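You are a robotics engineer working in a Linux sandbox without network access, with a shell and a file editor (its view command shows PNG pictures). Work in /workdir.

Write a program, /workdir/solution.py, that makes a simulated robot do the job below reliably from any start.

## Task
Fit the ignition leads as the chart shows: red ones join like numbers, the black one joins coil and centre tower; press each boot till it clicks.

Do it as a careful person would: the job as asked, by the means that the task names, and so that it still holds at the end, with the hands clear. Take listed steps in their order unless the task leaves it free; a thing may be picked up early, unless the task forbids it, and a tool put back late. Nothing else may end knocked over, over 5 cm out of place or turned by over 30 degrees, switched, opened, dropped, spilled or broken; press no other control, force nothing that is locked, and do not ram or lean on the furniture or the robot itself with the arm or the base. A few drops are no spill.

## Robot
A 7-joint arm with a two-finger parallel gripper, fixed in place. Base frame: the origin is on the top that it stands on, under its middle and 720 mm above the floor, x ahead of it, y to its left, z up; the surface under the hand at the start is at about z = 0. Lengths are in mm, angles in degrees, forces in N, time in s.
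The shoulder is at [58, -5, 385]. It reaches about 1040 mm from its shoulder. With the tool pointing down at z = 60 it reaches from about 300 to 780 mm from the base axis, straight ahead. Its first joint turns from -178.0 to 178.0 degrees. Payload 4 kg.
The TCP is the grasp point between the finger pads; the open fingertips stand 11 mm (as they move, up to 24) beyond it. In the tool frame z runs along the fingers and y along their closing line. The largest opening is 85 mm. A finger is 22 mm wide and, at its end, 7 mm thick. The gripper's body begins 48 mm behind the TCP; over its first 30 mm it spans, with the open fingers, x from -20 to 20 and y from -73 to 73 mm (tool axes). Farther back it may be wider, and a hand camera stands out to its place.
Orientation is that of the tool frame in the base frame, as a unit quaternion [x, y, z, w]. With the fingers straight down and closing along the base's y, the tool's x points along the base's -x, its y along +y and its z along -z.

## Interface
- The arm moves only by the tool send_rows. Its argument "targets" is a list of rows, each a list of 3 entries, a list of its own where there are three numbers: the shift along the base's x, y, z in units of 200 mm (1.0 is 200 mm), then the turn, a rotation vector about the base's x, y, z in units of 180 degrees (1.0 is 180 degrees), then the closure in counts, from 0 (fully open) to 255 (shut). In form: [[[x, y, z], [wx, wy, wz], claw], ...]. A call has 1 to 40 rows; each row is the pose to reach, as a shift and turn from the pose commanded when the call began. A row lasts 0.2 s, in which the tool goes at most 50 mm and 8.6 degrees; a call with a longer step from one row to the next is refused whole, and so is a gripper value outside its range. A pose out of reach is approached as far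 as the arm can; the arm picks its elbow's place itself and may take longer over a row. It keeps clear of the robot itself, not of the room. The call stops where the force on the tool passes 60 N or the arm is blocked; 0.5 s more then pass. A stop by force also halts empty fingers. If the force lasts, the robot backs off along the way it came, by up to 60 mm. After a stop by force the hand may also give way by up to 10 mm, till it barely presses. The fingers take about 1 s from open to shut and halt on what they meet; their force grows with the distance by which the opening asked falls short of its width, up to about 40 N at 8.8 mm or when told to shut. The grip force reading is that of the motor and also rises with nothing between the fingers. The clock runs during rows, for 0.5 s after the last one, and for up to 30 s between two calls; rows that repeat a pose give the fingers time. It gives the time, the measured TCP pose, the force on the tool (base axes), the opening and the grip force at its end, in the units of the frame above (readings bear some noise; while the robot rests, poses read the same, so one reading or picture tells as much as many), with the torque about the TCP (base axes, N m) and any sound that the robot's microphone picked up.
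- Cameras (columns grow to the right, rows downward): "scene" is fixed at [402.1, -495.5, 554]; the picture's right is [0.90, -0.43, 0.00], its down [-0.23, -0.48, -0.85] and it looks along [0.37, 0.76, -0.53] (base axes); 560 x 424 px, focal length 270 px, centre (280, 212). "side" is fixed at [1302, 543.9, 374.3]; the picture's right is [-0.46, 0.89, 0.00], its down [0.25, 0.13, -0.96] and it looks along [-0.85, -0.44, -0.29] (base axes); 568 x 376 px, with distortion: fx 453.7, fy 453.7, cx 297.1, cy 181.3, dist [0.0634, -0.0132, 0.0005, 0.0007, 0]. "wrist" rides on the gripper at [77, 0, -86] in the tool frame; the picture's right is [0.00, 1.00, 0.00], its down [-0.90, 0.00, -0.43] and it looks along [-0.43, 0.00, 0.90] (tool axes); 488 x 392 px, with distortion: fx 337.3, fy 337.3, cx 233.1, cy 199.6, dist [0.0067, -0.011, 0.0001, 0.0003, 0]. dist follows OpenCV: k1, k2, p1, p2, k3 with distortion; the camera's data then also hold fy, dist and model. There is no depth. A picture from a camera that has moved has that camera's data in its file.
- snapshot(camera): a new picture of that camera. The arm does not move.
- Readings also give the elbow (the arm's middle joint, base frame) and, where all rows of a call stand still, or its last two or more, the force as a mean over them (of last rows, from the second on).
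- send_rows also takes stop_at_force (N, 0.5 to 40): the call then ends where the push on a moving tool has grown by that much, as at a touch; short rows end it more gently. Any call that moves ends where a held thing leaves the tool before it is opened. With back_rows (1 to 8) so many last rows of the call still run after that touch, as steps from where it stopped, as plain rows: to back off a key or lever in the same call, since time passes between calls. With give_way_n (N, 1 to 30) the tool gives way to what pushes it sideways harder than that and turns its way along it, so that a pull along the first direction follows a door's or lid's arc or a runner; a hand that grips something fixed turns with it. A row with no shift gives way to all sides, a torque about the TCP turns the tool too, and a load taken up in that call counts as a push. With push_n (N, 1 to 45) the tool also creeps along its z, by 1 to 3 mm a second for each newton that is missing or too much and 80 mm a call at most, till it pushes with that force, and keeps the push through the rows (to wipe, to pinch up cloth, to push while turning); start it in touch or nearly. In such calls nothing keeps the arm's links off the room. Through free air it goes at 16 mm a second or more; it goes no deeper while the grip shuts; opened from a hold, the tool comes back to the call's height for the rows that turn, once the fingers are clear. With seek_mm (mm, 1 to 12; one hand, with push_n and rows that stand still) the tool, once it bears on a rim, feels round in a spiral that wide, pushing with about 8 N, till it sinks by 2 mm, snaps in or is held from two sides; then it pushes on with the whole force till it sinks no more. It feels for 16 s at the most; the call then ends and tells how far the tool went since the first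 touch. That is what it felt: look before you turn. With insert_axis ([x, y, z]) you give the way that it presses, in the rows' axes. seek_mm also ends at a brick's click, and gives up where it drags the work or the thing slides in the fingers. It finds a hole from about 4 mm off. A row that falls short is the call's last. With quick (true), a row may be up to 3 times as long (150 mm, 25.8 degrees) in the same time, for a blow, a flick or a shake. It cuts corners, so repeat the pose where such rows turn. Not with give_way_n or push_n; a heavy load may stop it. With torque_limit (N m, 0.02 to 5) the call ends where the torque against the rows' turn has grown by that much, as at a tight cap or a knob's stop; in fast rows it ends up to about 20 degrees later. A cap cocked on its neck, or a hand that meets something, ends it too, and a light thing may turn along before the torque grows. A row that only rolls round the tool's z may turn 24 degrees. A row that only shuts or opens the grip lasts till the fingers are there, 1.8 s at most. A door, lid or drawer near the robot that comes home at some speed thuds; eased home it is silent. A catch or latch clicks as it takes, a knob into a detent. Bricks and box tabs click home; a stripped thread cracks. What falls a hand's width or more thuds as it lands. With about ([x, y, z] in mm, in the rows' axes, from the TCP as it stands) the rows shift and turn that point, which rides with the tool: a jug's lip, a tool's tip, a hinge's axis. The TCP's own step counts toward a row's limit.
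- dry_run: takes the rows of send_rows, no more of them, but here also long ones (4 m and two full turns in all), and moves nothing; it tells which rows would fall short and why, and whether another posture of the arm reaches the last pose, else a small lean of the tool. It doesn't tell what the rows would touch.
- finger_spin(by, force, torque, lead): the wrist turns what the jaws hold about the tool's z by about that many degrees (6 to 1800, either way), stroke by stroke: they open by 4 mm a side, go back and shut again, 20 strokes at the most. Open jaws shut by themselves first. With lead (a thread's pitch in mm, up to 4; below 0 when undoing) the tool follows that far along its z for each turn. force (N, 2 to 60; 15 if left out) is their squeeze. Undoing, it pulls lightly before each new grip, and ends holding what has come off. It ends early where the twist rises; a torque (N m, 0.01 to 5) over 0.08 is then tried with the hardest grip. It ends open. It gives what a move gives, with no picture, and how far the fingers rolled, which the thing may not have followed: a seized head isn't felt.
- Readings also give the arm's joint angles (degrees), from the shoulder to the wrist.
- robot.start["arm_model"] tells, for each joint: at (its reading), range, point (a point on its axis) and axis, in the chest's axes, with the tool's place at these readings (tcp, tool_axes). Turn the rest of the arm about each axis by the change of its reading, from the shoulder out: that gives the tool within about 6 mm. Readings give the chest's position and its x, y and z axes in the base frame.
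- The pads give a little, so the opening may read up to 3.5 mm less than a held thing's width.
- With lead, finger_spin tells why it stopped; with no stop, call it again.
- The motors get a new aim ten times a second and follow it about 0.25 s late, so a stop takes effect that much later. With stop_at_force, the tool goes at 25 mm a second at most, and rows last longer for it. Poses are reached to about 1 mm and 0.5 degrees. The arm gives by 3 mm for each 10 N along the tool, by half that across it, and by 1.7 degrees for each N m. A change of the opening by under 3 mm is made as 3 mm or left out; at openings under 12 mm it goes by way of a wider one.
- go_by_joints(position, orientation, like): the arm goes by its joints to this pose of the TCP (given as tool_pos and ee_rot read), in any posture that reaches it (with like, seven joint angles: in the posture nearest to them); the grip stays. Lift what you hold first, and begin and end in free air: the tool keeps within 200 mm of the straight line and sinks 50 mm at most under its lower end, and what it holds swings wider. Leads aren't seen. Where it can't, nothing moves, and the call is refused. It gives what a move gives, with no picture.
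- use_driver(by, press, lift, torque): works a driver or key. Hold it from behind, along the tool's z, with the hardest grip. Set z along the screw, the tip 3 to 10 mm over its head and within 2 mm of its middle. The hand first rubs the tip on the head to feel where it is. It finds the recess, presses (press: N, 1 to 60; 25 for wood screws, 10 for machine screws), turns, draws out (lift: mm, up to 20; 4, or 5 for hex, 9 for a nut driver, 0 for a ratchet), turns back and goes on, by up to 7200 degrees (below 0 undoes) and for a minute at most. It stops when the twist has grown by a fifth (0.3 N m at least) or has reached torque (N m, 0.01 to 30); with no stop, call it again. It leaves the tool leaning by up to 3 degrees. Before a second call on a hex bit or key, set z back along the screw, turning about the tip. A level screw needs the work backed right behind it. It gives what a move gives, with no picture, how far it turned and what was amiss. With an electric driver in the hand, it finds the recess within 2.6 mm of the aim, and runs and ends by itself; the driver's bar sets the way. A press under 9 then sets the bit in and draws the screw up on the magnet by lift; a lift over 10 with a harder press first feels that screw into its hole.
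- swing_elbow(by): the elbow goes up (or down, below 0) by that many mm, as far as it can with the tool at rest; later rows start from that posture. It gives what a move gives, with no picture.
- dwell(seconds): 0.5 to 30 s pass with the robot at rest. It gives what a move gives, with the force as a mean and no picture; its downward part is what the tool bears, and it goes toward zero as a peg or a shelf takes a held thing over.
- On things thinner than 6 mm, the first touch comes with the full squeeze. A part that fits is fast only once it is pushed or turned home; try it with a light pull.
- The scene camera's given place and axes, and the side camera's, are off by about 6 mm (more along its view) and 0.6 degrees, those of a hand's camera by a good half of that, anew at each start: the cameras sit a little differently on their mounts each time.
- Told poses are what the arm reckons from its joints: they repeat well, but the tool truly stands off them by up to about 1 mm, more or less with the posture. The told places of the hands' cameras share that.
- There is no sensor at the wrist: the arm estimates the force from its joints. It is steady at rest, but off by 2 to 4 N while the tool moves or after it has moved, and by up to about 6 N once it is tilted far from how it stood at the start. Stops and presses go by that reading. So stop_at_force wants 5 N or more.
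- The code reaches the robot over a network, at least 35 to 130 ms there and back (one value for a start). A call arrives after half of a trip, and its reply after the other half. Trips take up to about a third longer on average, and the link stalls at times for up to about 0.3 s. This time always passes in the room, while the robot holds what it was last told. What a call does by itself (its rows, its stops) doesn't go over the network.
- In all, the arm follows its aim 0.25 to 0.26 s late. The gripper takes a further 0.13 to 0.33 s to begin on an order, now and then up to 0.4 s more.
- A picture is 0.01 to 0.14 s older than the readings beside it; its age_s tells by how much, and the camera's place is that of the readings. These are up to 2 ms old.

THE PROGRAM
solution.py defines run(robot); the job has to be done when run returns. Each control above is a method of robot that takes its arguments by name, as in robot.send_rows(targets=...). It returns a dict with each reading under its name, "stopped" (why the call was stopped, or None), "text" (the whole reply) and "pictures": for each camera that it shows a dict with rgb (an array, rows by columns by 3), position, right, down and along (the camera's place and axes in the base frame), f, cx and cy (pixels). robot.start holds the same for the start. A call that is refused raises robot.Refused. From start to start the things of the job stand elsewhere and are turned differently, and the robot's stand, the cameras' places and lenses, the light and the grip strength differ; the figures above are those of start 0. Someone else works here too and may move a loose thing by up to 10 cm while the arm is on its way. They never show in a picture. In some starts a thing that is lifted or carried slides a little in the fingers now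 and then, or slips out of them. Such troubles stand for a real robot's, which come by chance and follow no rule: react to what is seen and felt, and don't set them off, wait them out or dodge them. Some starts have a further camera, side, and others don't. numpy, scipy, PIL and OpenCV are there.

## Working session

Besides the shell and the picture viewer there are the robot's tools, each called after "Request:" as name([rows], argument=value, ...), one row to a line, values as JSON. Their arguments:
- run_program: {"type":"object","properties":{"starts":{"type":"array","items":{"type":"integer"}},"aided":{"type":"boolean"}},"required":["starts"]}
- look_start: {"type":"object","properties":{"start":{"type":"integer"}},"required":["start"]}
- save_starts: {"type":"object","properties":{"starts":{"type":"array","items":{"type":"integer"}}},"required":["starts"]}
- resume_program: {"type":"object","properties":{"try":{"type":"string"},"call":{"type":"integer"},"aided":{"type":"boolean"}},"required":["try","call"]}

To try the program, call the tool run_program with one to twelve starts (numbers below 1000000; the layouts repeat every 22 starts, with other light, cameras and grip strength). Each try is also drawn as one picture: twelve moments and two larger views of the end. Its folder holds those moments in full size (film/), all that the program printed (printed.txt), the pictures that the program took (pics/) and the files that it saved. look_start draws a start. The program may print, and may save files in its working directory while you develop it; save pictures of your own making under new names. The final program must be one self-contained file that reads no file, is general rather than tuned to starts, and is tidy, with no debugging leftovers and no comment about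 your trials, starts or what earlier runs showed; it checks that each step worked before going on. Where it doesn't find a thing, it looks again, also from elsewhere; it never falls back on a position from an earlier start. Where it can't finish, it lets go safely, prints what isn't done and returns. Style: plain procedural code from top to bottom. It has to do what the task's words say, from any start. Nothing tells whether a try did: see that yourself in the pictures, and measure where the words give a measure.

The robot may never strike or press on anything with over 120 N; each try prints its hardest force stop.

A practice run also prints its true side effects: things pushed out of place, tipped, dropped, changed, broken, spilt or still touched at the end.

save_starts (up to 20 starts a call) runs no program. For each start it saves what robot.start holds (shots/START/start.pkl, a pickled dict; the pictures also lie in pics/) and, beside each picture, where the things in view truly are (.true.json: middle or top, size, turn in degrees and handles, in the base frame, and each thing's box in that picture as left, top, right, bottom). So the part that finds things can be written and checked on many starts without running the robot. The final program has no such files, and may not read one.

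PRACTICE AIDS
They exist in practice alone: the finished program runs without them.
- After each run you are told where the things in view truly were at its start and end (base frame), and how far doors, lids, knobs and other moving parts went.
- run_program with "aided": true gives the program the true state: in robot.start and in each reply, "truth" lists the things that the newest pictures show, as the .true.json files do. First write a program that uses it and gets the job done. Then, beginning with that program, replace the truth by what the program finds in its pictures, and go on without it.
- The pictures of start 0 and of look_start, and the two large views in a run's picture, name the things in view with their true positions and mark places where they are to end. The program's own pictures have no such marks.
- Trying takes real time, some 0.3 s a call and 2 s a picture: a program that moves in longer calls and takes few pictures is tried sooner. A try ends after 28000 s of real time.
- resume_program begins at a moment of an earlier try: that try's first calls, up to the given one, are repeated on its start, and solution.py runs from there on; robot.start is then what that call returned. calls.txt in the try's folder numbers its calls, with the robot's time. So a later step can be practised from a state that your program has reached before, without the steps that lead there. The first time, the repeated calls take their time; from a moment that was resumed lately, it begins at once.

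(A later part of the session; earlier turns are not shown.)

```bash
cd /workdir; ls; ls runs | tail -20; wc -l src/*.py dev/hook.py; cat build.sh; cat src/a_base.py
```

```text
__pycache__
build.sh
dev
m.png
m2.png
m_scene.png
m_side.png
m_wrist.png
mont.py
pics
runs
shots
solution.py
src
start0
truth.txt
010_start3
010_start5
010_start7
010_start9
011_start0
011_start9
012_start0
012_start9
013_start1
013_start10
013_start11
013_start12
013_start19
013_start2
013_start3
013_start4
013_start5
013_start6
013_start7
013_start8
  312 src/a_base.py
   52 src/b_board.py
  255 src/c_leads.py
  201 src/d_plan.py
  279 src/e_work.py
   69 dev/hook.py
 1168 total
#!/bin/sh
cd /workdir
if [ "$1" = final ]; then cat src/[a-y]_*.py > solution.py; else cat src/[a-y]_*.py dev/hook.py $1 > solution.py; fi
python -m py_compile solution.py && wc -l solution.py
"""Fit four red ignition leads and the black coil lead, pressing each boot on till it clicks.

Lengths are in mm and angles in degrees. Board frame: the origin is on the bench under the middle
of the distributor cap, u runs from the plugs to the coil, v from the front to the chart.
"""
from types import SimpleNamespace

import cv2
import numpy as np
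from scipy.optimize import least_squares
from scipy.spatial import cKDTree
from scipy.spatial.transform import Rotation

UP = np.array([0.0, 0.0, 1.0])
TOOL_DOWN = np.diag([1.0, -1.0, -1.0])

# The engine board, in its own frame.
TERMINALS = {
    "plug 1": (-340, 0, 94), "plug 2": (-268, 0, 94), "plug 3": (-196, 0, 94), "plug 4": (-124, 0, 94),
    "tower 1": (-23.3, -23.3, 113), "tower 2": (23.3, -23.3, 113),
    "tower 3": (-23.3, 23.3, 113), "tower 4": (23.3, 23.3, 113),
    "centre tower": (0, 0, 121), "coil": (145, 0, 129)}
PLATE_TOP = 8.5
LABELS = [(u, -48, 12) for u in (-340, -268, -196, -124)] + [(u, v, 10) for u in (-54.5, 54.5) for v in (-48, 48)]
BOXES = [((-405, -62, 0), (211, 62, PLATE_TOP)), ((-377, -29, 0), (-89, 29, 42))]
CYLINDERS = [(0, 0, 47, 35, 86), (0, 0, 28, 0, 35), (145, 0, 28, 0, 102)]

# The robot's own stand, in the base frame.
STAND_BOXES = [((-97, -125, 58), (118, 218, 102))]
STAND_CYLINDERS = [(0, 0, 112, 0, 60), (-60, 175, 35, 100, 1200), (60, 0, 60, 100, 440)]


# ---------------------------------------------------------------- geometry

def norm(v):
    return np.sqrt((v * v).sum(-1))


def unit(v):
    v = np.asarray(v, float)
    return v / np.maximum(norm(v), 1e-9)[..., None]


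def wrap(angle):
    return (angle + 180) % 360 - 180


def turn(rotvec):
    rotvec = np.asarray(rotvec, float)
    return Rotation.from_rotvec(rotvec.reshape(-1, 3)).as_matrix().reshape(rotvec.shape[:-1] + (3, 3))


def turn_between(r_from, r_to):
    r = r_to @ np.swapaxes(r_from, -1, -2)
    return Rotation.from_matrix(r.reshape(-1, 3, 3)).as_rotvec().reshape(r.shape[:-2] + (3,))


def apply(r, v):
    return (r @ v[..., None])[..., 0]


def yawed(angle):
    return turn(np.radians(angle)[..., None] * UP)


def across(axis):
    """Two unit vectors square to the axis and to each other; the first is level."""
    first = unit(np.cross(axis, [1e-4, 2e-4, 1.0]))
    return first, np.cross(axis, first)


def grid(*ranges):
    return np.stack(np.meshgrid(*ranges, indexing="ij"), -1).reshape(-1, len(ranges)).astype(float)


def to_base(job, points):
    return np.asarray(points, float) @ job.axes.T + job.origin


def to_board(job, points):
    return (points - job.origin) @ job.axes


def lean_and_roll(r):
    """Split a tool orientation into its lean from straight down and its roll about the vertical."""
    axis = np.cross(-UP, r[..., 2])
    lean = unit(axis) * np.arctan2(norm(axis), -r[..., 2, 2])[..., None]
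    x = apply(turn(-lean), r[..., 0])
    return lean, np.degrees(np.arctan2(x[..., 1], x[..., 0]))


def sweep(p0, r0, p1, r1, steps, long_way=0):
    """Poses from one (left out) to another; the steps make the first axis."""
    (lean0, roll0), (lean1, roll1) = lean_and_roll(r0), lean_and_roll(r1)
    roll = wrap(roll1 - roll0)
    roll = roll - 360 * np.sign(roll) * long_way
    shape = np.broadcast_shapes(p0.shape[:-1], p1.shape[:-1], roll.shape)
    t = (np.arange(1, steps + 1) / steps).reshape((-1,) + (1,) * len(shape)) + np.zeros(shape)
    return (p0 + t[..., None] * (p1 - p0),
            turn(lean0 + t[..., None] * (lean1 - lean0)) @ yawed(roll0 + t * roll) @ TOOL_DOWN)


# ---------------------------------------------------------------- the arm

def read_arm(start):
    model = start["arm_model"]
    chest, axes = np.array(start["chest position"]), unit(model["axis"])
    skews = np.array([np.cross(np.eye(3), a) for a in axes])
    return SimpleNamespace(at=np.array(model["at"]), limits=np.array(model["range"]), axes=axes, skews=skews,
                           points=np.array(model["point"]) + chest, tcp=np.array(model["tcp"]) + chest,
                           tool=np.array(model["tool_axes"]).T)


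def forward(arm, joints):
    """Tool pose, joint points and joint axes for many postures."""
    change = np.radians(joints - arm.at)[..., None, None]
    turns = np.eye(3) + np.sin(change) * arm.skews + (1 - np.cos(change)) * (arm.skews @ arm.skews)
    r, points, axes = turns[:, 0], [np.broadcast_to(arm.points[0], (len(joints), 3))], [turns[:, 0] @ arm.axes[0]]
    for j in range(1, 7):
        points.append(points[-1] + r @ (arm.points[j] - arm.points[j - 1]))
        axes.append(r @ arm.axes[j])
        r = r @ turns[:, j]
    return points[-1] + r @ (arm.tcp - arm.points[6]), r @ arm.tool, np.stack(points, 1), np.stack(axes, 1)


def follow(arm, joints, ps, rs):
    """Predict the arm along paths, as it moves its joints least. Gives the last postures, the
    least room to a joint limit (below 0 when out of reach) and points on the upper arm and forearm."""
    joints = joints + np.zeros((ps.shape[1], 7))
    room, links = np.full(len(joints), 99.0), []
    for p_want, r_want in zip(ps, rs):
        for _ in range(3):
            p, r, points, axes = forward(arm, joints)
            error = np.concatenate([(p_want - p) / 1000, np.cross(r, r_want, axis=1).sum(2) / 2], 1)
            rates = np.concatenate([np.cross(axes, p[:, None] - points) / 1000, axes], 2)
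            step = apply(rates, np.linalg.solve(np.swapaxes(rates, 1, 2) @ rates + 2e-5 * np.eye(6), error[..., None])[..., 0])
            joints = joints + np.degrees(step / np.maximum(1, np.abs(step).max(1, keepdims=True) / 0.4))
        room = np.minimum(room, np.minimum(joints - arm.limits[:, 0], arm.limits[:, 1] - joints).min(1))
        room[norm(error[:, :3]) > 0.006] = -50
        links.append(np.stack([points[:, 2], points[:, 3], (points[:, 3] + points[:, 5]) / 2], 1))
    return joints, room, np.array(links)


def note_reply(job, reply):
    job.reply = reply
    job.joints = np.array(reply["joint angles"])
    job.at = np.array(reply["tool_pos"])
    job.at_r = Rotation.from_quat(reply["ee_rot"]).as_matrix()
    job.force = np.array(reply.get("mean force", reply["contact_force"]))
    job.heard = "snap" in reply["text"] or "click" in reply["text"]
    return not reply["stopped"] and "out of reach" not in reply["text"]


def rows_for(job, ps, rs):
    count = float(np.clip(round(254 - 3 * job.opening), 0, 255)) if job.opening > 0 else 255.0
    return [[((p - job.p) / 200).tolist(), (turn_between(job.r, r) / np.pi).tolist(), count] for p, r in zip(ps, rs)]


def send(job, ps, rs, **options):
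    """Run through these poses, a row each. False if the arm was stopped or fell short."""
    while len(ps):
        far = np.flatnonzero(norm(turn_between(job.r, rs[:40])) > 2.9)
        n = far[0] if len(far) else min(40, len(ps))
        if not note_reply(job, job.robot.send_rows(targets=rows_for(job, ps[:n], rs[:n]), **options)):
            job.p, job.r = job.at, job.at_r
            return False
        job.p, job.r, ps, rs = ps[n - 1], rs[n - 1], ps[n:], rs[n:]
    return True


def glide(job, waypoints, pace=1.0, long_way=0, **options):
    """Move through (position, orientation) waypoints at a share of the top speed, and settle."""
    p, r, ps, rs = job.p, job.r, [], []
    for k, (p_next, r_next) in enumerate(waypoints):
        way = long_way if k == len(waypoints) // 2 else 0
        swing = np.degrees(norm(turn_between(*[np.concatenate([r[None], sweep(p, r, p_next, r_next, 24, way)[1]])[s]
                                               for s in (slice(0, -1), slice(1, None))]))).max() * 24
        leg = sweep(p, r, p_next, r_next, int(max(norm(p_next - p) / 48, swing / 8.3) / pace) + 1, way)
        ps.append(leg[0])
        rs.append(leg[1])
        p, r = p_next, r_next
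    return send(job, np.concatenate(ps + [p[None]]), np.concatenate(rs + [r[None]]), **options)


def shift(job, by, pace=1.0, **options):
    return glide(job, [(job.p + by, job.r)], pace, **options)


def set_fingers(job, opening):
    job.opening = opening
    send(job, np.array([job.p] * 2), np.array([job.r] * 2))


# ---------------------------------------------------------------- pictures

def as_view(picture):
    dist = picture.get("dist")
    return SimpleNamespace(rgb=picture["rgb"], eye=np.array(picture["position"], float),
                           axes=np.stack([picture["right"], picture["down"], picture["along"]], 1),
                           focal=(picture["f"], picture.get("fy", picture["f"])), centre=(picture["cx"], picture["cy"]),
                           dist=[0, 0, 0, 0] if dist is None else [float(k) for k in dist])


def remounted(view, error):
    """The view with its camera shifted (mm) and turned (mrad) in its own axes."""
    return SimpleNamespace(**{**vars(view), "eye": view.eye + view.axes @ error[:3],
                              "axes": view.axes @ turn(error[3:] / 1000)})


def project(view, points, kind=np.float32):
    """Pixel columns, rows and depths of points."""
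    local = (points.reshape(-1, 3) - view.eye).astype(kind) @ view.axes.astype(kind)
    depth = np.maximum(local[:, 2], 1e-3)
    x, y = local[:, 0] / depth, local[:, 1] / depth
    k1, k2, p1, p2 = view.dist[:4]
    r2 = np.minimum(x * x + y * y, 2)
    gain = 1 + r2 * (k1 + k2 * r2)
    x, y = x * gain + 2 * p1 * x * y + p2 * (r2 + 2 * x * x), y * gain + p1 * (r2 + 2 * y * y) + 2 * p2 * x * y
    return [a.reshape(points.shape[:-1]) for a in (view.focal[0] * x + view.centre[0], view.focal[1] * y + view.centre[1], depth)]


def lookup(image, cols, rows, outside=0.0):
    """Values of an image between its pixels."""
    count = cols.size
    maps = np.zeros((2, (count // 1024 + 1) * 1024), np.float32)
    maps[0, :count], maps[1, :count] = cols.ravel(), rows.ravel()
    maps = np.clip(maps, -9, 9999).reshape(2, -1, 1024)
    values = cv2.remap(image, maps[0], maps[1], cv2.INTER_LINEAR, borderValue=(outside,) * 4)
    return values.reshape((-1,) + image.shape[2:])[:count].reshape(cols.shape + image.shape[2:])


def sample(view, image, points, outside=0.0):
    return lookup(image, *project(view, points)[:2], outside)


def ramp(value, zero, one):
    return np.clip((value - zero) / (one - zero), 0, 1)


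def channels(view, blur=0.6):
    return cv2.split(cv2.GaussianBlur(view.rgb.astype(np.float32), (0, 0), blur) + 4)


def rough_colours(view):
    """How blue, how yellow and how red or brown each pixel is, from 0 to 1."""
    r, g, b = channels(view)
    return (ramp(b / r, 1.35, 1.75) * ramp(b / g, 1.05, 1.2),
            ramp(g / b, 1.25, 1.5) * ramp(r / g, 0.95, 1.05) * ramp(r / g, 1.9, 1.7),
            ramp(r / g, 1.55, 1.85) * ramp(g / b, 1.9, 1.6))


def camera_pose(job, eye, target, top):
    """Tool pose that puts the hand camera at eye, looking at target, with `top` up in the picture."""
    along = unit(target - eye)
    right = unit(np.cross(along, top))
    r = np.stack([right, np.cross(along, right), along], -1) @ job.camera_r.T
    return eye - r @ job.camera_p, r


# ---------------------------------------------------------------- finding the board

def search_board(views):
    """Best match of a blue plate with a brown cap on a yellow bench: (score, x, y, yaw)."""
    cell = 8
    xs, ys = np.meshgrid(np.arange(-900, 1100, cell), np.arange(-1000, 1000, cell))
    plane = np.stack([xs, ys, np.full(xs.shape, PLATE_TOP)], -1)
    plate_like, cap_like = 0, 0
    for view in views:
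        blue, yellow, brown = rough_colours(view)
        plate_like = plate_like + sample(view, blue - yellow / 2, plane)
        cap_like = cap_like + sample(view, brown, plane + 66 * UP)
    a, b = np.meshgrid(*[np.arange(-56, 57) * cell] * 2)
    disc = np.float32(np.hypot(a, b) < 40)
    cap_like = cv2.filter2D(cap_like, -1, disc / disc.sum())
    best = (-9, 0, 0, 0)
    for yaw in range(0, 360, 3):
        c, s = np.cos(np.radians(yaw)), np.sin(np.radians(yaw))
        u, v = a * c + b * s, b * c - a * s
        beyond = np.maximum(np.abs(u + 97) - 308, np.abs(v) - 62)
        bare = np.float32((beyond < 0) & ((u > -85) | (np.abs(v) > 30)) & (np.hypot(u, v) > 45))
        rim = np.float32((beyond > 4) & (beyond < 36))
        score = cv2.filter2D(plate_like, -1, bare / bare.sum() - rim / rim.sum()) + 0.6 * cap_like
        k = score.argmax()
        best = max(best, (score.flat[k], xs.flat[k], ys.flat[k], yaw))
    return best


def place_board(job, x, y, yaw):
    job.origin, job.axes, job.yaw = np.array([x, y, 0.0]), yawed(yaw), yaw


def board_depth(job, eye, rays):
    """How far along each ray the first part of the board lies, in lengths of that ray."""
    eye, rays = to_board(job, eye), (rays @ job.axes + 1e-9).astype(np.float32)
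    depth = np.full(rays.shape[:-1], 1e5, np.float32)
    flat = (rays[..., :2] ** 2).sum(-1)
    for low, high in BOXES[1:]:
        ends = np.float32(low - eye) / rays, np.float32(high - eye) / rays
        enter, leave = np.minimum(*ends).max(-1), np.maximum(*ends).min(-1)
        depth = np.where((enter < leave) & (enter > 0), np.minimum(depth, enter), depth)
    for u, v, radius, low, high in CYLINDERS + [(u, v, 6, 0, z) for u, v, z in TERMINALS.values()]:
        offset = np.float32((u, v) - eye[:2])
        middle = rays[..., :2] @ offset / flat
        chord = np.sqrt(np.maximum(middle ** 2 - (offset @ offset - radius ** 2) / flat, 0))
        ends = np.float32(low - eye[2]) / rays[..., 2], np.float32(high - eye[2]) / rays[..., 2]
        enter, leave = np.maximum(middle - chord, np.minimum(*ends)), np.minimum(middle + chord, np.maximum(*ends))
        depth = np.where((enter < leave) & (enter > 0), np.minimum(depth, enter), depth)
    return depth


def hidden(job, view, points):
    return board_depth(job, view.eye, points - view.eye) < 0.99
```

```bash
cd /workdir; cat src/d_plan.py src/e_work.py
```

```text
# ---------------------------------------------------------------- planning a grasp and a fit

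HEADINGS = np.arange(0, 181, 10.0)
CARRY_HEIGHT = 138
RELEASE_OPENING = 24


def hand_spheres(opening):
    """Spheres (x, y, z, radius) in the tool frame that stand for the hand; the fingertips come first."""
    half, tip = opening / 2, 23.3 - 12.3 * (opening / 85) ** 2.5
    finger = [(x, half + 3.5, tip - 3.5, 3.5) for x in (-8, 0, 8)] + [(x, half + 4.5, tip - 10, 4.5) for x in (-7, 7)]
    finger += [(x, half + 7, tip - back, 7) for x in (-4, 4) for back in (18, 30)]
    finger += [(0, half + 16, -25, 16), (0, 42, -48, 20), (0, 46, -70, 20), (55, 22, -148, 28)]
    body = [(0, 0, -66, 22), (-44, 0, -99, 22), (50, 0, -100, 18), (80, 0, -95, 25)] + [(0, 0, z, 44) for z in range(-115, -330, -50)]
    return np.array([(x, side * y, z, r) for x, y, z, r in finger for side in (-1, 1)] + body)


def hand_at(p, r, opening):
    spheres = hand_spheres(opening)
    return p[..., None, :] + np.swapaxes(r @ spheres[:, :3].T, -1, -2), spheres[:, 3]


def hand_cost(job, cables, p, r, opening, margin=0.0):
    """What it costs to put the hand at poses: much for nearing rigid things, less for brushing cables."""
    centres, radii = hand_at(p, r, opening)
    rigid = np.maximum(0, margin + 0.35 * radii - (room_round(job, centres) - radii)) / (0.35 * radii + margin + 1)
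    soft = np.maximum(0, 8 - (cables.query(centres, distance_upper_bound=55)[0] - radii)) / (8 + radii)
    return 40 * rigid.max(-1) ** 2 + 10 * soft.max(-1) ** 2 + 0.7 * (soft ** 2).sum(-1)


def grip_frame(axis, inward, slant):
    """Tool orientation for a boot: the fingers come along `inward`, leaning toward the mouth by `slant`."""
    c, s = np.cos(np.radians(slant))[..., None], np.sin(np.radians(slant))[..., None]
    x, z = c * axis - s * inward, s * axis + c * inward
    return np.stack([x, np.cross(z, x), z], -1)


def held_mouth(slant, depth):
    """Where a boot's mouth lies in the tool frame when the fingers' corners reach that far past its axis."""
    a = np.radians(slant)
    along = 22 + depth * (1 / np.tan(a) - np.tan(a)) / 2
    return np.stack([-11 + depth * np.sin(a) + along * np.cos(a), 0 * a, 23 - depth * np.cos(a) + along * np.sin(a)], -1)


def spheres_of(leads, but=None):
    """Spheres along the cables and the boots of leads, but for one boot."""
    spheres = [np.array([[0, 0, 9999, 1]])]
    for lead in leads:
        cable = np.concatenate([lead.cable[:-1] + t * np.diff(lead.cable, axis=0) for t in (0, 0.33, 0.67)])
        if any(end is but for end in lead.ends):
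            cable = cable[norm(cable - but.mouth) > 70]
        spheres.append(np.c_[cable, np.full(len(cable), 4)])
        for end in lead.ends:
            if end is not but:
                back = np.arange(5, 50, 4)
                spheres.append(np.c_[end.mouth - np.outer(back, end.axis), np.interp(back, *BOOT_PROFILE.T)])
    return np.concatenate(spheres)


def lying_on(scene, lead):
    """How many other leads lie across this one."""
    count = 0
    own = spheres_of([lead])[1:]
    for other in scene.leads:
        if other is not lead:
            theirs = spheres_of([other])[1:]
            gaps, nearest = cKDTree(own[:, :2]).query(theirs[:, :2])
            if gaps.min() < 6:
                count += ramp((theirs[:, 2] - own[nearest, 2])[gaps < 14].mean(), -1.5, 2.5)
    return count


def list_grasps(job, scene, boot, count):
    """The best ways to take a boot: arrays of pose, slant, mouth in the tool, opening and cost."""
    roll, slant, depth, opening = grid(np.arange(-180, 180, 12), (45, 35, 55), (6.5, 4), (30, 23)).T
    first, second = across(boot.axis)
    inward = np.outer(np.sin(np.radians(roll)), first) + np.outer(np.cos(np.radians(roll)), second)
    r, mouth = grip_frame(boot.axis, inward, slant), held_mouth(slant, depth)
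    p = boot.mouth - apply(r, mouth)
    cost = (1.5 * (slant != 45) + 3 * (depth < 6) + 1.5 * (opening < 30) + 3 * (1 - np.cos(np.radians(roll))) * norm(boot.axis[:2])
            + 40 * np.maximum(0, r[:, 2, 2] + 0.5))
    others = spheres_of(scene.leads, boot)
    tree = cKDTree(others[:, :3])
    for width in (30, 23):
        chosen = np.flatnonzero(opening == width)
        centres, radii = hand_at(p[chosen] - np.array([0, 8, 16, 30])[:, None, None] * inward[chosen], r[chosen], width)
        gaps, nearest = tree.query(centres, k=4)
        gaps = (gaps - others[nearest, 3]).min(-1) - radii
        overlap = (np.maximum(0, 1 + 0.3 * radii - gaps) / np.sqrt(radii)).max((0, 2))
        rigid = np.maximum(0, 0.3 * radii - (room_round(job, centres) - radii)).max((0, 2))
        cost[chosen] += 1.5 * overlap ** 2 + 6 * rigid ** 2
    keep = []
    for k in np.argsort(cost):
        if len(keep) < count and all(slant[k] != slant[j] or abs(wrap(roll[k] - roll[j])) > 20 for j in keep):
            keep.append(k)
    return [SimpleNamespace(boot=boot, p=p[k], r=r[k], inward=inward[k], slant=slant[k], mouth=mouth[k], depth=depth[k],
                            opening=opening[k], cost=cost[k]) for k in keep]


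def seat_pose(job, terminal, heading, slant, mouth):
    """Tool pose with the held boot pressed home; the hand comes along the heading (board frame)."""
    r = grip_frame(-UP, yawed(job.yaw + heading)[..., 0], slant)
    return to_base(job, terminal) - SEATED * UP - apply(r, mouth), r


def way_in(p, r, inward):
    return [(p - 150 * r[..., 2] + 50 * UP, r), (p - 70 * r[..., 2], r), (p - 20 * inward, r), (p, r)]


def way_to_seat(p, r, seat, seat_r, terminal):
    """From just above a grasp to just above a terminal, coming in from the front."""
    over = seat + UP * (SEATED + np.maximum(CARRY_HEIGHT - np.asarray(terminal)[..., 2], 18))[..., None]
    return [(over - 60 * unit(seat_r[..., 2] * (1, 1, 0)), seat_r), (over, seat_r)]


def way_up(p, r):
    return [(p + UP * np.clip(110 - p[..., 2:], 30, 85), r)]


def way_out(seat, r, aside):
    back = seat - 55 * r[..., 2]
    return [(back, r), (back - 70 * r[..., 2] + aside + 20 * UP, r)]


def path_cost(job, cables, joints, start, waypoints, steps, opening, margin, long_way=0):
    """Cost of going through waypoints, from the room for the hand, the arm and its joints; and the last postures."""
    legs = [sweep(*a, *b, n, long_way if k == 0 else 0) for k, (a, b, n) in enumerate(zip([start] + waypoints, waypoints, steps))]
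    ps, rs = [np.concatenate(part) for part in zip(*legs)]
    joints, room, links = follow(job.arm, joints, ps, rs)
    arm = np.maximum(0, 70 - cables.query(links[::2], distance_upper_bound=70)[0]).max((0, 2)) / 70
    low = np.maximum(0, 75 - room_round(job, links[::2, :, 1:])).max((0, 2)) / 25
    hand = hand_cost(job, cables, ps, rs, opening, margin).max(0)
    return hand + 8 * arm ** 2 + 10 * low ** 2 + (np.maximum(0, 16 - room) / 4) ** 2 + 40 * (room < 2), joints


def cable_cost(job, lead, boot, terminal, heading, roll_change):
    """How awkwardly the cable would lie, for each heading of the hand."""
    other = [end for end in lead.ends if end is not boot]
    far = other[0].mouth if other else lead.cable[-1]
    toward = unit(to_board(job, far)[:2] - terminal[:2])
    under = -toward @ (np.cos(np.radians(heading)), np.sin(np.radians(heading)))
    cost = 25 * np.maximum(0, under - 0.45) ** 2 + ((heading - 90) / 50) ** 2
    if other and other[0].on:
        before = (far - boot.mouth) @ job.axes
        swing = wrap(np.degrees(np.arctan2(toward[1], toward[0]) - np.arctan2(before[1], before[0])))
        return cost + ((roll_change - swing) / 90) ** 2
    tail = np.r_[terminal[:2] + (CABLE[lead.colour] - 75) * toward, 0]
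    reach = norm(to_base(job, tail)[:2] - (60, 0))
    return (cost + (max(0, 280 - reach) / 25) ** 2 + (max(0, reach - 680) / 25) ** 2 + (max(0, -215 - tail[1]) / 15) ** 2
            + (max(0, tail[1] + 70) / 30) ** 2 + (max(0, abs(tail[0] + 90) - 290) / 25) ** 2)


def cables_apart_from(scene, lead):
    return cKDTree(scene.high[cKDTree(spheres_of([lead])[:, :3]).query(scene.high)[0] > 16])


def plan_fit(job, scene, leads, names):
    """The cheapest way to take a loose boot of one of these leads and press it on one of these terminals."""
    options, cables = [], cKDTree(scene.high)
    for lead in leads:
        others = cables_apart_from(scene, lead)
        buried = 7 * lying_on(scene, lead) + 6 * (len(lead.ends) < 2) + job.urge(scene, lead)
        for boot in [end for end in lead.ends if not end.on]:
            shunned = 12 * sum(norm(boot.mouth - place) < 15 for place in job.failed_at) + 30 * max(0, 0.7 - boot.score)
            for grasp in list_grasps(job, scene, boot, 3 if len(leads) > 1 else 8):
                for name in names:
                    terminal = np.array(TERMINALS[name], float)
                    seats, rs = seat_pose(job, terminal, HEADINGS, np.array(grasp.slant), grasp.mouth)
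                    roll_change = wrap(lean_and_roll(rs)[1] - lean_and_roll(grasp.r)[1])
                    costs = (grasp.cost + buried + shunned + cable_cost(job, lead, boot, terminal, HEADINGS, roll_change)
                             + seat_cost(job, name, others, seats, rs))
                    options += [SimpleNamespace(lead=lead, grasp=grasp, name=name, heading=h, seat=s, seat_r=r, cost=c)
                                for h, s, r, c in zip(HEADINGS, seats, rs, costs)]
    options.sort(key=lambda option: option.cost)
    best = None
    for batch in [options[k:k + 120] for k in range(0, len(options), 120)]:
        if best and batch[0].cost > best.cost:
            break
        p, r, inward = [np.array([getattr(option.grasp, key) for option in batch]) for key in ("p", "r", "inward")]
        seat, seat_r = [np.array([getattr(option, key) for option in batch]) for key in ("seat", "seat_r")]
        terminal = np.array([TERMINALS[option.name] for option in batch])
        others = cables_apart_from(scene, leads[0]) if len(leads) == 1 else cables
        for long_way in (0, 1):
            entry = way_in(p, r, inward)
            coming, joints = path_cost(job, cables, job.joints, (job.p, job.r), entry[:2], (10, 2), 60, 8, long_way)
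            joints, room, _ = follow(job.arm, joints, p[None], r[None])
            lift = way_up(p, r)
            carrying, joints = path_cost(job, others, joints, entry[-1], lift + way_to_seat(p, r, seat, seat_r, terminal), (1, 8, 2), 17, 3)
            leaving, _ = path_cost(job, others, joints, (seat, seat_r), [(seat, seat_r)] + way_out(seat, seat_r, 0), (1, 2, 2), RELEASE_OPENING, 0)
            costs = np.array([option.cost for option in batch]) + coming + carrying + leaving + 2 * long_way + (np.maximum(0, 16 - room) / 4) ** 2
            if best is None or costs.min() < best.cost:
                k = costs.argmin()
                best = SimpleNamespace(**{**vars(batch[k]), "cost": costs[k], "long_way": long_way,
                                          "parts": (batch[k].grasp.cost, batch[k].cost, coming[k], carrying[k], leaving[k], room[k])})
    return best


def seat_cost(job, name, cables, seats, rs):
    return hand_cost(job, cables, seats - 2 * UP, rs, RELEASE_OPENING, 1)


# ---------------------------------------------------------------- looking

HOME = (-80, -200, 420)
SURVEY = [((130, -150, 530), (0, -100, 20)), ((-90, -20, 610), (-90, -90, 0)),
          ((-300, -150, 530), (-170, -100, 20)), ((-90, -380, 450), (-90, -90, 50))]
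SECOND_SURVEY = [((120, -300, 480), (20, -100, 40)), ((-290, -300, 480), (-200, -100, 40)), ((-90, -200, 640), (-90, -110, 0))]
LABEL_VIEWS = [((20, -60, 350), (-20, -10, 0), -30), ((-10, -200, 280), (-40, 0, 40), -90), ((-200, -60, 350), (-150, -10, 0), -150)]


def travel(job, p, r):
    """Move through free air, rolling the hand whichever way suits the joints."""
    rooms = [follow(job.arm, job.joints, *sweep(job.p, job.r, p[None], r[None], 24, way))[1][0] for way in (0, 1)]
    return glide(job, [(p, r)], long_way=int(rooms[0] < 5 and rooms[1] > rooms[0] + 5))


def go_home(job):
    """Rise, go above the loose leads, open the hand and take up an easy posture."""
    p, r = to_base(job, HOME), yawed(job.yaw - 90) @ TOOL_DOWN
    if job.p[2] < 330:
        glide(job, [(np.r_[0.75 * job.p[:2] + 0.25 * p[:2], 370], sweep(job.p, job.r, p, r, 4)[1][0])])
    job.opening = 85
    travel(job, p, r)
    easy = np.array([[np.degrees(np.arctan2(p[1], p[0] - 60)), 30, 0, 90, 0, 60, 0]])
    p0, r0 = forward(job.arm, easy)[:2]
    easy = follow(job.arm, easy, *sweep(p0, r0, p[None], r0, 10))[0][0]
    easy[6] = wrap(job.yaw - 90 - lean_and_roll(r0)[1][0])
    if np.abs(job.joints - easy).max() > 15:
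        try:
            note_reply(job, job.robot.go_by_joints(position=p.tolist(), orientation=Rotation.from_matrix(r).as_quat().tolist(), like=easy.tolist()))
            job.p, job.r = job.at, job.at_r
        except job.robot.Refused:
            pass


def snap(job):
    return as_view(job.robot.snapshot(camera="wrist")["pictures"]["wrist"])


def look(job, open_fingers=True):
    return find_colours(job, remounted(snap(job), job.mount_error), open_fingers)


def aim(job, eye, target, top=-90):
    """Point the hand camera at a place on the board, from as near to `eye` as the arm easily gets."""
    eye, target = to_base(job, eye), to_base(job, target)
    inward, turned = grid(np.arange(0, 241, 30), (0, -25, 25)).T
    eyes = eye - np.outer(inward, unit(np.r_[eye[:2] - (60, 0), 0]))
    p, r = camera_pose(job, eyes, target - np.outer(inward / 4, unit(np.r_[target[:2] - (60, 0), 0])), yawed(job.yaw + top + turned)[..., 0])
    room = follow(job.arm, job.joints, *sweep(job.p, job.r, p, r, 8))[1]
    k = np.argmin(inward + np.abs(turned) * 3 + 30 * np.maximum(0, 14 - room))
    glide(job, [(p[k], r[k])])


def survey(job, places):
    views = []
    for eye, target in places:
        aim(job, eye, target)
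        views.append(look(job))
    return views


def find_board(job):
    """Find the board, and measure it and the hand camera. Gives the views of the first survey."""
    views = [as_view(picture) for picture in job.robot.start["pictures"].values()]
    shift(job, UP * (HOME[2] - job.p[2]))
    for attempt in range(3):
        score, *place = search_board(views)
        if score > 0.6:
            place_board(job, *place)
            go_home(job)
            raw = []
            for spec in LABEL_VIEWS + SURVEY:
                aim(job, *spec)
                raw.append(snap(job))
            if calibrate(job, raw):
                views = [remounted(view, job.mount_error) for view in raw]
                read_light(job, views)
                return views
        for bearing in (-70, -35, 0, 35, 70):
            travel(job, yawed(bearing) @ (400 + 60 * attempt, 0, 500), yawed(bearing) @ TOOL_DOWN)
            views.append(snap(job))
    return None


# ---------------------------------------------------------------- taking a boot

def look_closely(job, scene, plan):
    """Look at the chosen boot from near, ending in front of it. False if it is not where it was."""
    grasp, cables = plan.grasp, cKDTree(scene.high)
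    far, near = way_in(grasp.p, grasp.r, grasp.inward)[:2]
    if not glide(job, [far], long_way=plan.long_way):
        return False
    views = []
    for side in (-1, 1):
        back, aside = grid((70, 110, 150), (65, 40)).T
        p = grasp.p - np.outer(back, grasp.r[:, 2]) + np.outer(side * aside, grasp.r[:, 1])
        r = np.tile(grasp.r, (len(p), 1, 1))
        cost = path_cost(job, cables, job.joints, (job.p, job.r), [(p, r)], (3,), 85, 10)[0] + back / 40 - aside / 25
        if cost.min() < 8 and glide(job, [(p[cost.argmin()], grasp.r)]):
            views.append(look(job))
    if not glide(job, [near]):
        return False
    views.append(look(job))
    boot = grasp.boot
    views += scene.views if len(views) < 3 else []
    starts = np.tile(boot.mouth, (6, 1)) + np.r_[np.zeros((2, 3)), 5 * np.r_[np.eye(3)[:2], -np.eye(3)[:2]]]
    mouths, axes, _ = fit_boots(views, boot.colour, starts, np.tile(boot.axis, (6, 1)), 2.0, 4.0)
    mouths, axes, scores = fit_boots(views, boot.colour, mouths, axes, 0.9, 1.2)
    k = scores.argmax()
    job.dbg = (len(views), scores[k], mouths[k] - boot.mouth)
    if scores[k] < 0.4 or norm(mouths[k] - boot.mouth) > 14 or axes[k] @ boot.axis < 0.9:
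        return False
    boot.mouth, boot.axis = mouths[k], axes[k]
    rest_on_bench(boot)
    grasp.inward = unit(grasp.inward - (grasp.inward @ boot.axis) * boot.axis)
    grasp.r = grip_frame(boot.axis, grasp.inward, np.array(grasp.slant))
    grasp.p = boot.mouth - grasp.r @ grasp.mouth
    return True


def holding(job):
    return 14.5 < job.reply["width"] < 19.5


def take(job, grasp):
    """Close the fingers on the boot. False if they met something or didn't get it."""
    set_fingers(job, grasp.opening)
    if not glide(job, [(grasp.p - 20 * grasp.inward, grasp.r)], 0.5):
        return False
    miss = job.p - job.at
    glide(job, [(grasp.p + miss, grasp.r)], 0.15, stop_at_force=9)
    if (grasp.p - job.at) @ grasp.inward > 3:
        return False
    held = job.at_r.T @ (grasp.boot.mouth - job.at), job.at_r.T @ grasp.boot.axis
    job.mouth, job.slant = held[0] * (1, 0, 1), np.degrees(np.arctan2(held[1][2], held[1][0]))
    set_fingers(job, 0)
    return holding(job)


def see_held(job, colour):
    """How the boot lies between the fingers: mouth x and z in the tool frame, slant, and how well that fits."""
    view = look(job, open_fingers=False)

    def score(x):
        a = np.radians(x[:, 2])
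        axis = np.stack([np.cos(a), 0 * a, np.sin(a)], 1)
        mouth = np.stack([x[:, 0], 0 * a, x[:, 1]], 1) + 22 * axis
        return boot_score([view], colour, job.at + mouth @ job.at_r.T, axis @ job.at_r.T, 0.8, 1)

    a = np.radians(job.slant)
    expected = np.array([job.mouth[0] - 22 * np.cos(a), job.mouth[2] - 22 * np.sin(a), job.slant])
    x, scores = climb(score, expected + np.outer((0, -4, 4, -8, 8), (np.cos(a), np.sin(a), 0)), np.array((3, 3, 8)), rounds=20)
    x = x[scores.argmax()]
    a = np.radians(x[2])
    return np.array([x[0] + 22 * np.cos(a), x[1] + 22 * np.sin(a), x[2], scores.max(), score(expected[None])[0]])


# ---------------------------------------------------------------- pressing it on

SEARCH = [(0, 0), (3, 0), (-3, 0), (6, 0), (-6, 0), (0, 3), (0, -3), (3, 3.5), (-3, -3.5), (3, -3.5), (-3, 3.5), (9, 0), (-9, 0)]


def nudge(job, p):
    """One short step, then stand still for a steady force reading."""
    return send(job, np.array([p] * 3), np.array([job.r] * 3))


def press(job, seat):
    """Press the boot straight down from above a terminal. Gives "home", "beside" or "stuck"."""
    glide(job, [(seat + (SEATED + 5) * UP, job.r)], 0.3)
    nudge(job, job.p + (seat - job.at) * (1, 1, 0))
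    rest, side = job.force, job.p[:2]
    for step in range(16):
        nudge(job, np.r_[side, job.p[2] - (8 if step == 0 else 4)])
        push, depth = job.force - rest, seat[2] + SEATED - job.at[2]
        job.dbg.append((round(depth, 1), push.round().tolist(), job.heard))
        if job.heard and depth > 10:
            return "home"
        if push[2] > 9 and depth < 8 or depth > SEATED + 9 and push[2] < 15:
            return "beside"
        if push[2] > 44:
            break
        if depth > 6:
            side = side + np.clip(0.15 * push[:2], -1.5, 1.5)
    return "stuck"


def fit(job, plan):
    """Carry the held boot to its terminal and press it till it clicks."""
    terminal = np.array(TERMINALS[plan.name], float)
    seat, r = seat_pose(job, terminal, plan.heading, np.array(job.slant), job.mouth)
    see_held(job, plan.lead.colour)
    glide(job, way_up(job.p, job.r), 0.4)
    if not holding(job):
        return False
    glide(job, way_to_seat(job.p, job.r, seat, r, terminal), 0.6)
    ahead = yawed(job.yaw + plan.heading)
    for along, aside in SEARCH:
        if not holding(job):
            return False
        see_held(job, plan.lead.colour)
        job.dbg = []
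        outcome = press(job, seat + ahead @ (along, aside, 0))
        if outcome == "home":
            return True
        glide(job, [(np.r_[job.at[:2], seat[2] + SEATED + 8], r)], 0.2)
    return False


def let_go(job, plan):
    """Open the fingers round the fitted boot and back away, on the side away from its cable."""
    glide(job, [(job.at + 0.5 * UP, job.r)], 0.2)
    set_fingers(job, RELEASE_OPENING)
    other = [end for end in plan.lead.ends if end is not plan.grasp.boot]
    toward = (other[0].mouth if other else plan.lead.cable[-1]) - job.p
    first, second = way_out(job.p, job.r, -40 * np.sign(toward @ job.r[:, 1]) * job.r[:, 1] * (not other or not other[0].on))
    glide(job, [first], 0.3)
    glide(job, [second], 0.7)


def put_back(job, plan):
    """Lay the boot, if it is still held, back where it was taken, and open the hand."""
    if holding(job) and norm(job.p - plan.grasp.p) > 30:
        shift(job, UP * 15 - 50 * unit(job.r[:, 2] * (1, 1, 0)), 0.4)
        glide(job, way_up(plan.grasp.p, plan.grasp.r), 0.6)
        glide(job, [(plan.grasp.p + 8 * UP, plan.grasp.r)], 0.4, stop_at_force=9)
    set_fingers(job, 32)
    shift(job, 30 * UP - 70 * job.r[:, 2], 0.5)


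# ---------------------------------------------------------------- the job

def fit_lead(job, colour, pair):
    """Fit one lead between two terminals, an end at a time. False if that couldn't be done."""
    for attempt in range(5):
        names = [name for name in pair if name not in job.fitted]
        if not names:
            return True
        anchors = [boot_on(job, name) for name in pair if name in job.fitted]
        go_home(job)
        views = survey(job, SURVEY)
        scene = read_scene(job, views, anchors)
        leads = [lead for lead in scene.leads if lead.colour == colour and bool(lead.ends[0].on) == bool(anchors) and not lead.ends[-1].on]
        if not leads:
            scene = read_scene(job, views + survey(job, SECOND_SURVEY), anchors)
            leads = [lead for lead in scene.leads if lead.colour == colour and bool(lead.ends[0].on) == bool(anchors) and not lead.ends[-1].on]
        if not leads:
            continue
        plan = plan_fit(job, scene, leads, names)
        if not look_closely(job, scene, plan):
            job.failed_at.append(plan.grasp.boot.mouth)
            shift(job, 60 * UP - 60 * job.r[:, 2])
        elif take(job, plan.grasp) and fit(job, plan):
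            job.fitted.add(plan.name)
            let_go(job, plan)
        else:
            job.failed_at.append(plan.grasp.boot.mouth)
            put_back(job, plan)
    return all(name in job.fitted for name in pair)


def run(robot):
    job = SimpleNamespace(robot=robot, arm=read_arm(robot.start), opening=85, fitted=set(), failed_at=[], urge=lambda s, l: 0)
    note_reply(job, robot.start)
    job.p, job.r = job.at, job.at_r
    camera = as_view(robot.start["pictures"]["wrist"])
    job.camera_p, job.camera_r = job.r.T @ (camera.eye - job.p), job.r.T @ camera.axes
    if find_board(job) is None:
        print("Not done: the engine board wasn't found, so no lead is fitted.")
        return
    for colour, pair in (("red", ("tower 4", "plug 4")), ("red", ("tower 3", "plug 3")), ("black", ("centre tower", "coil")),
                         ("red", ("tower 2", "plug 2")), ("red", ("tower 1", "plug 1"))):
        if not fit_lead(job, colour, pair):
            print("Not done:", pair)
            break
    go_home(job)
    survey(job, SURVEY)
```

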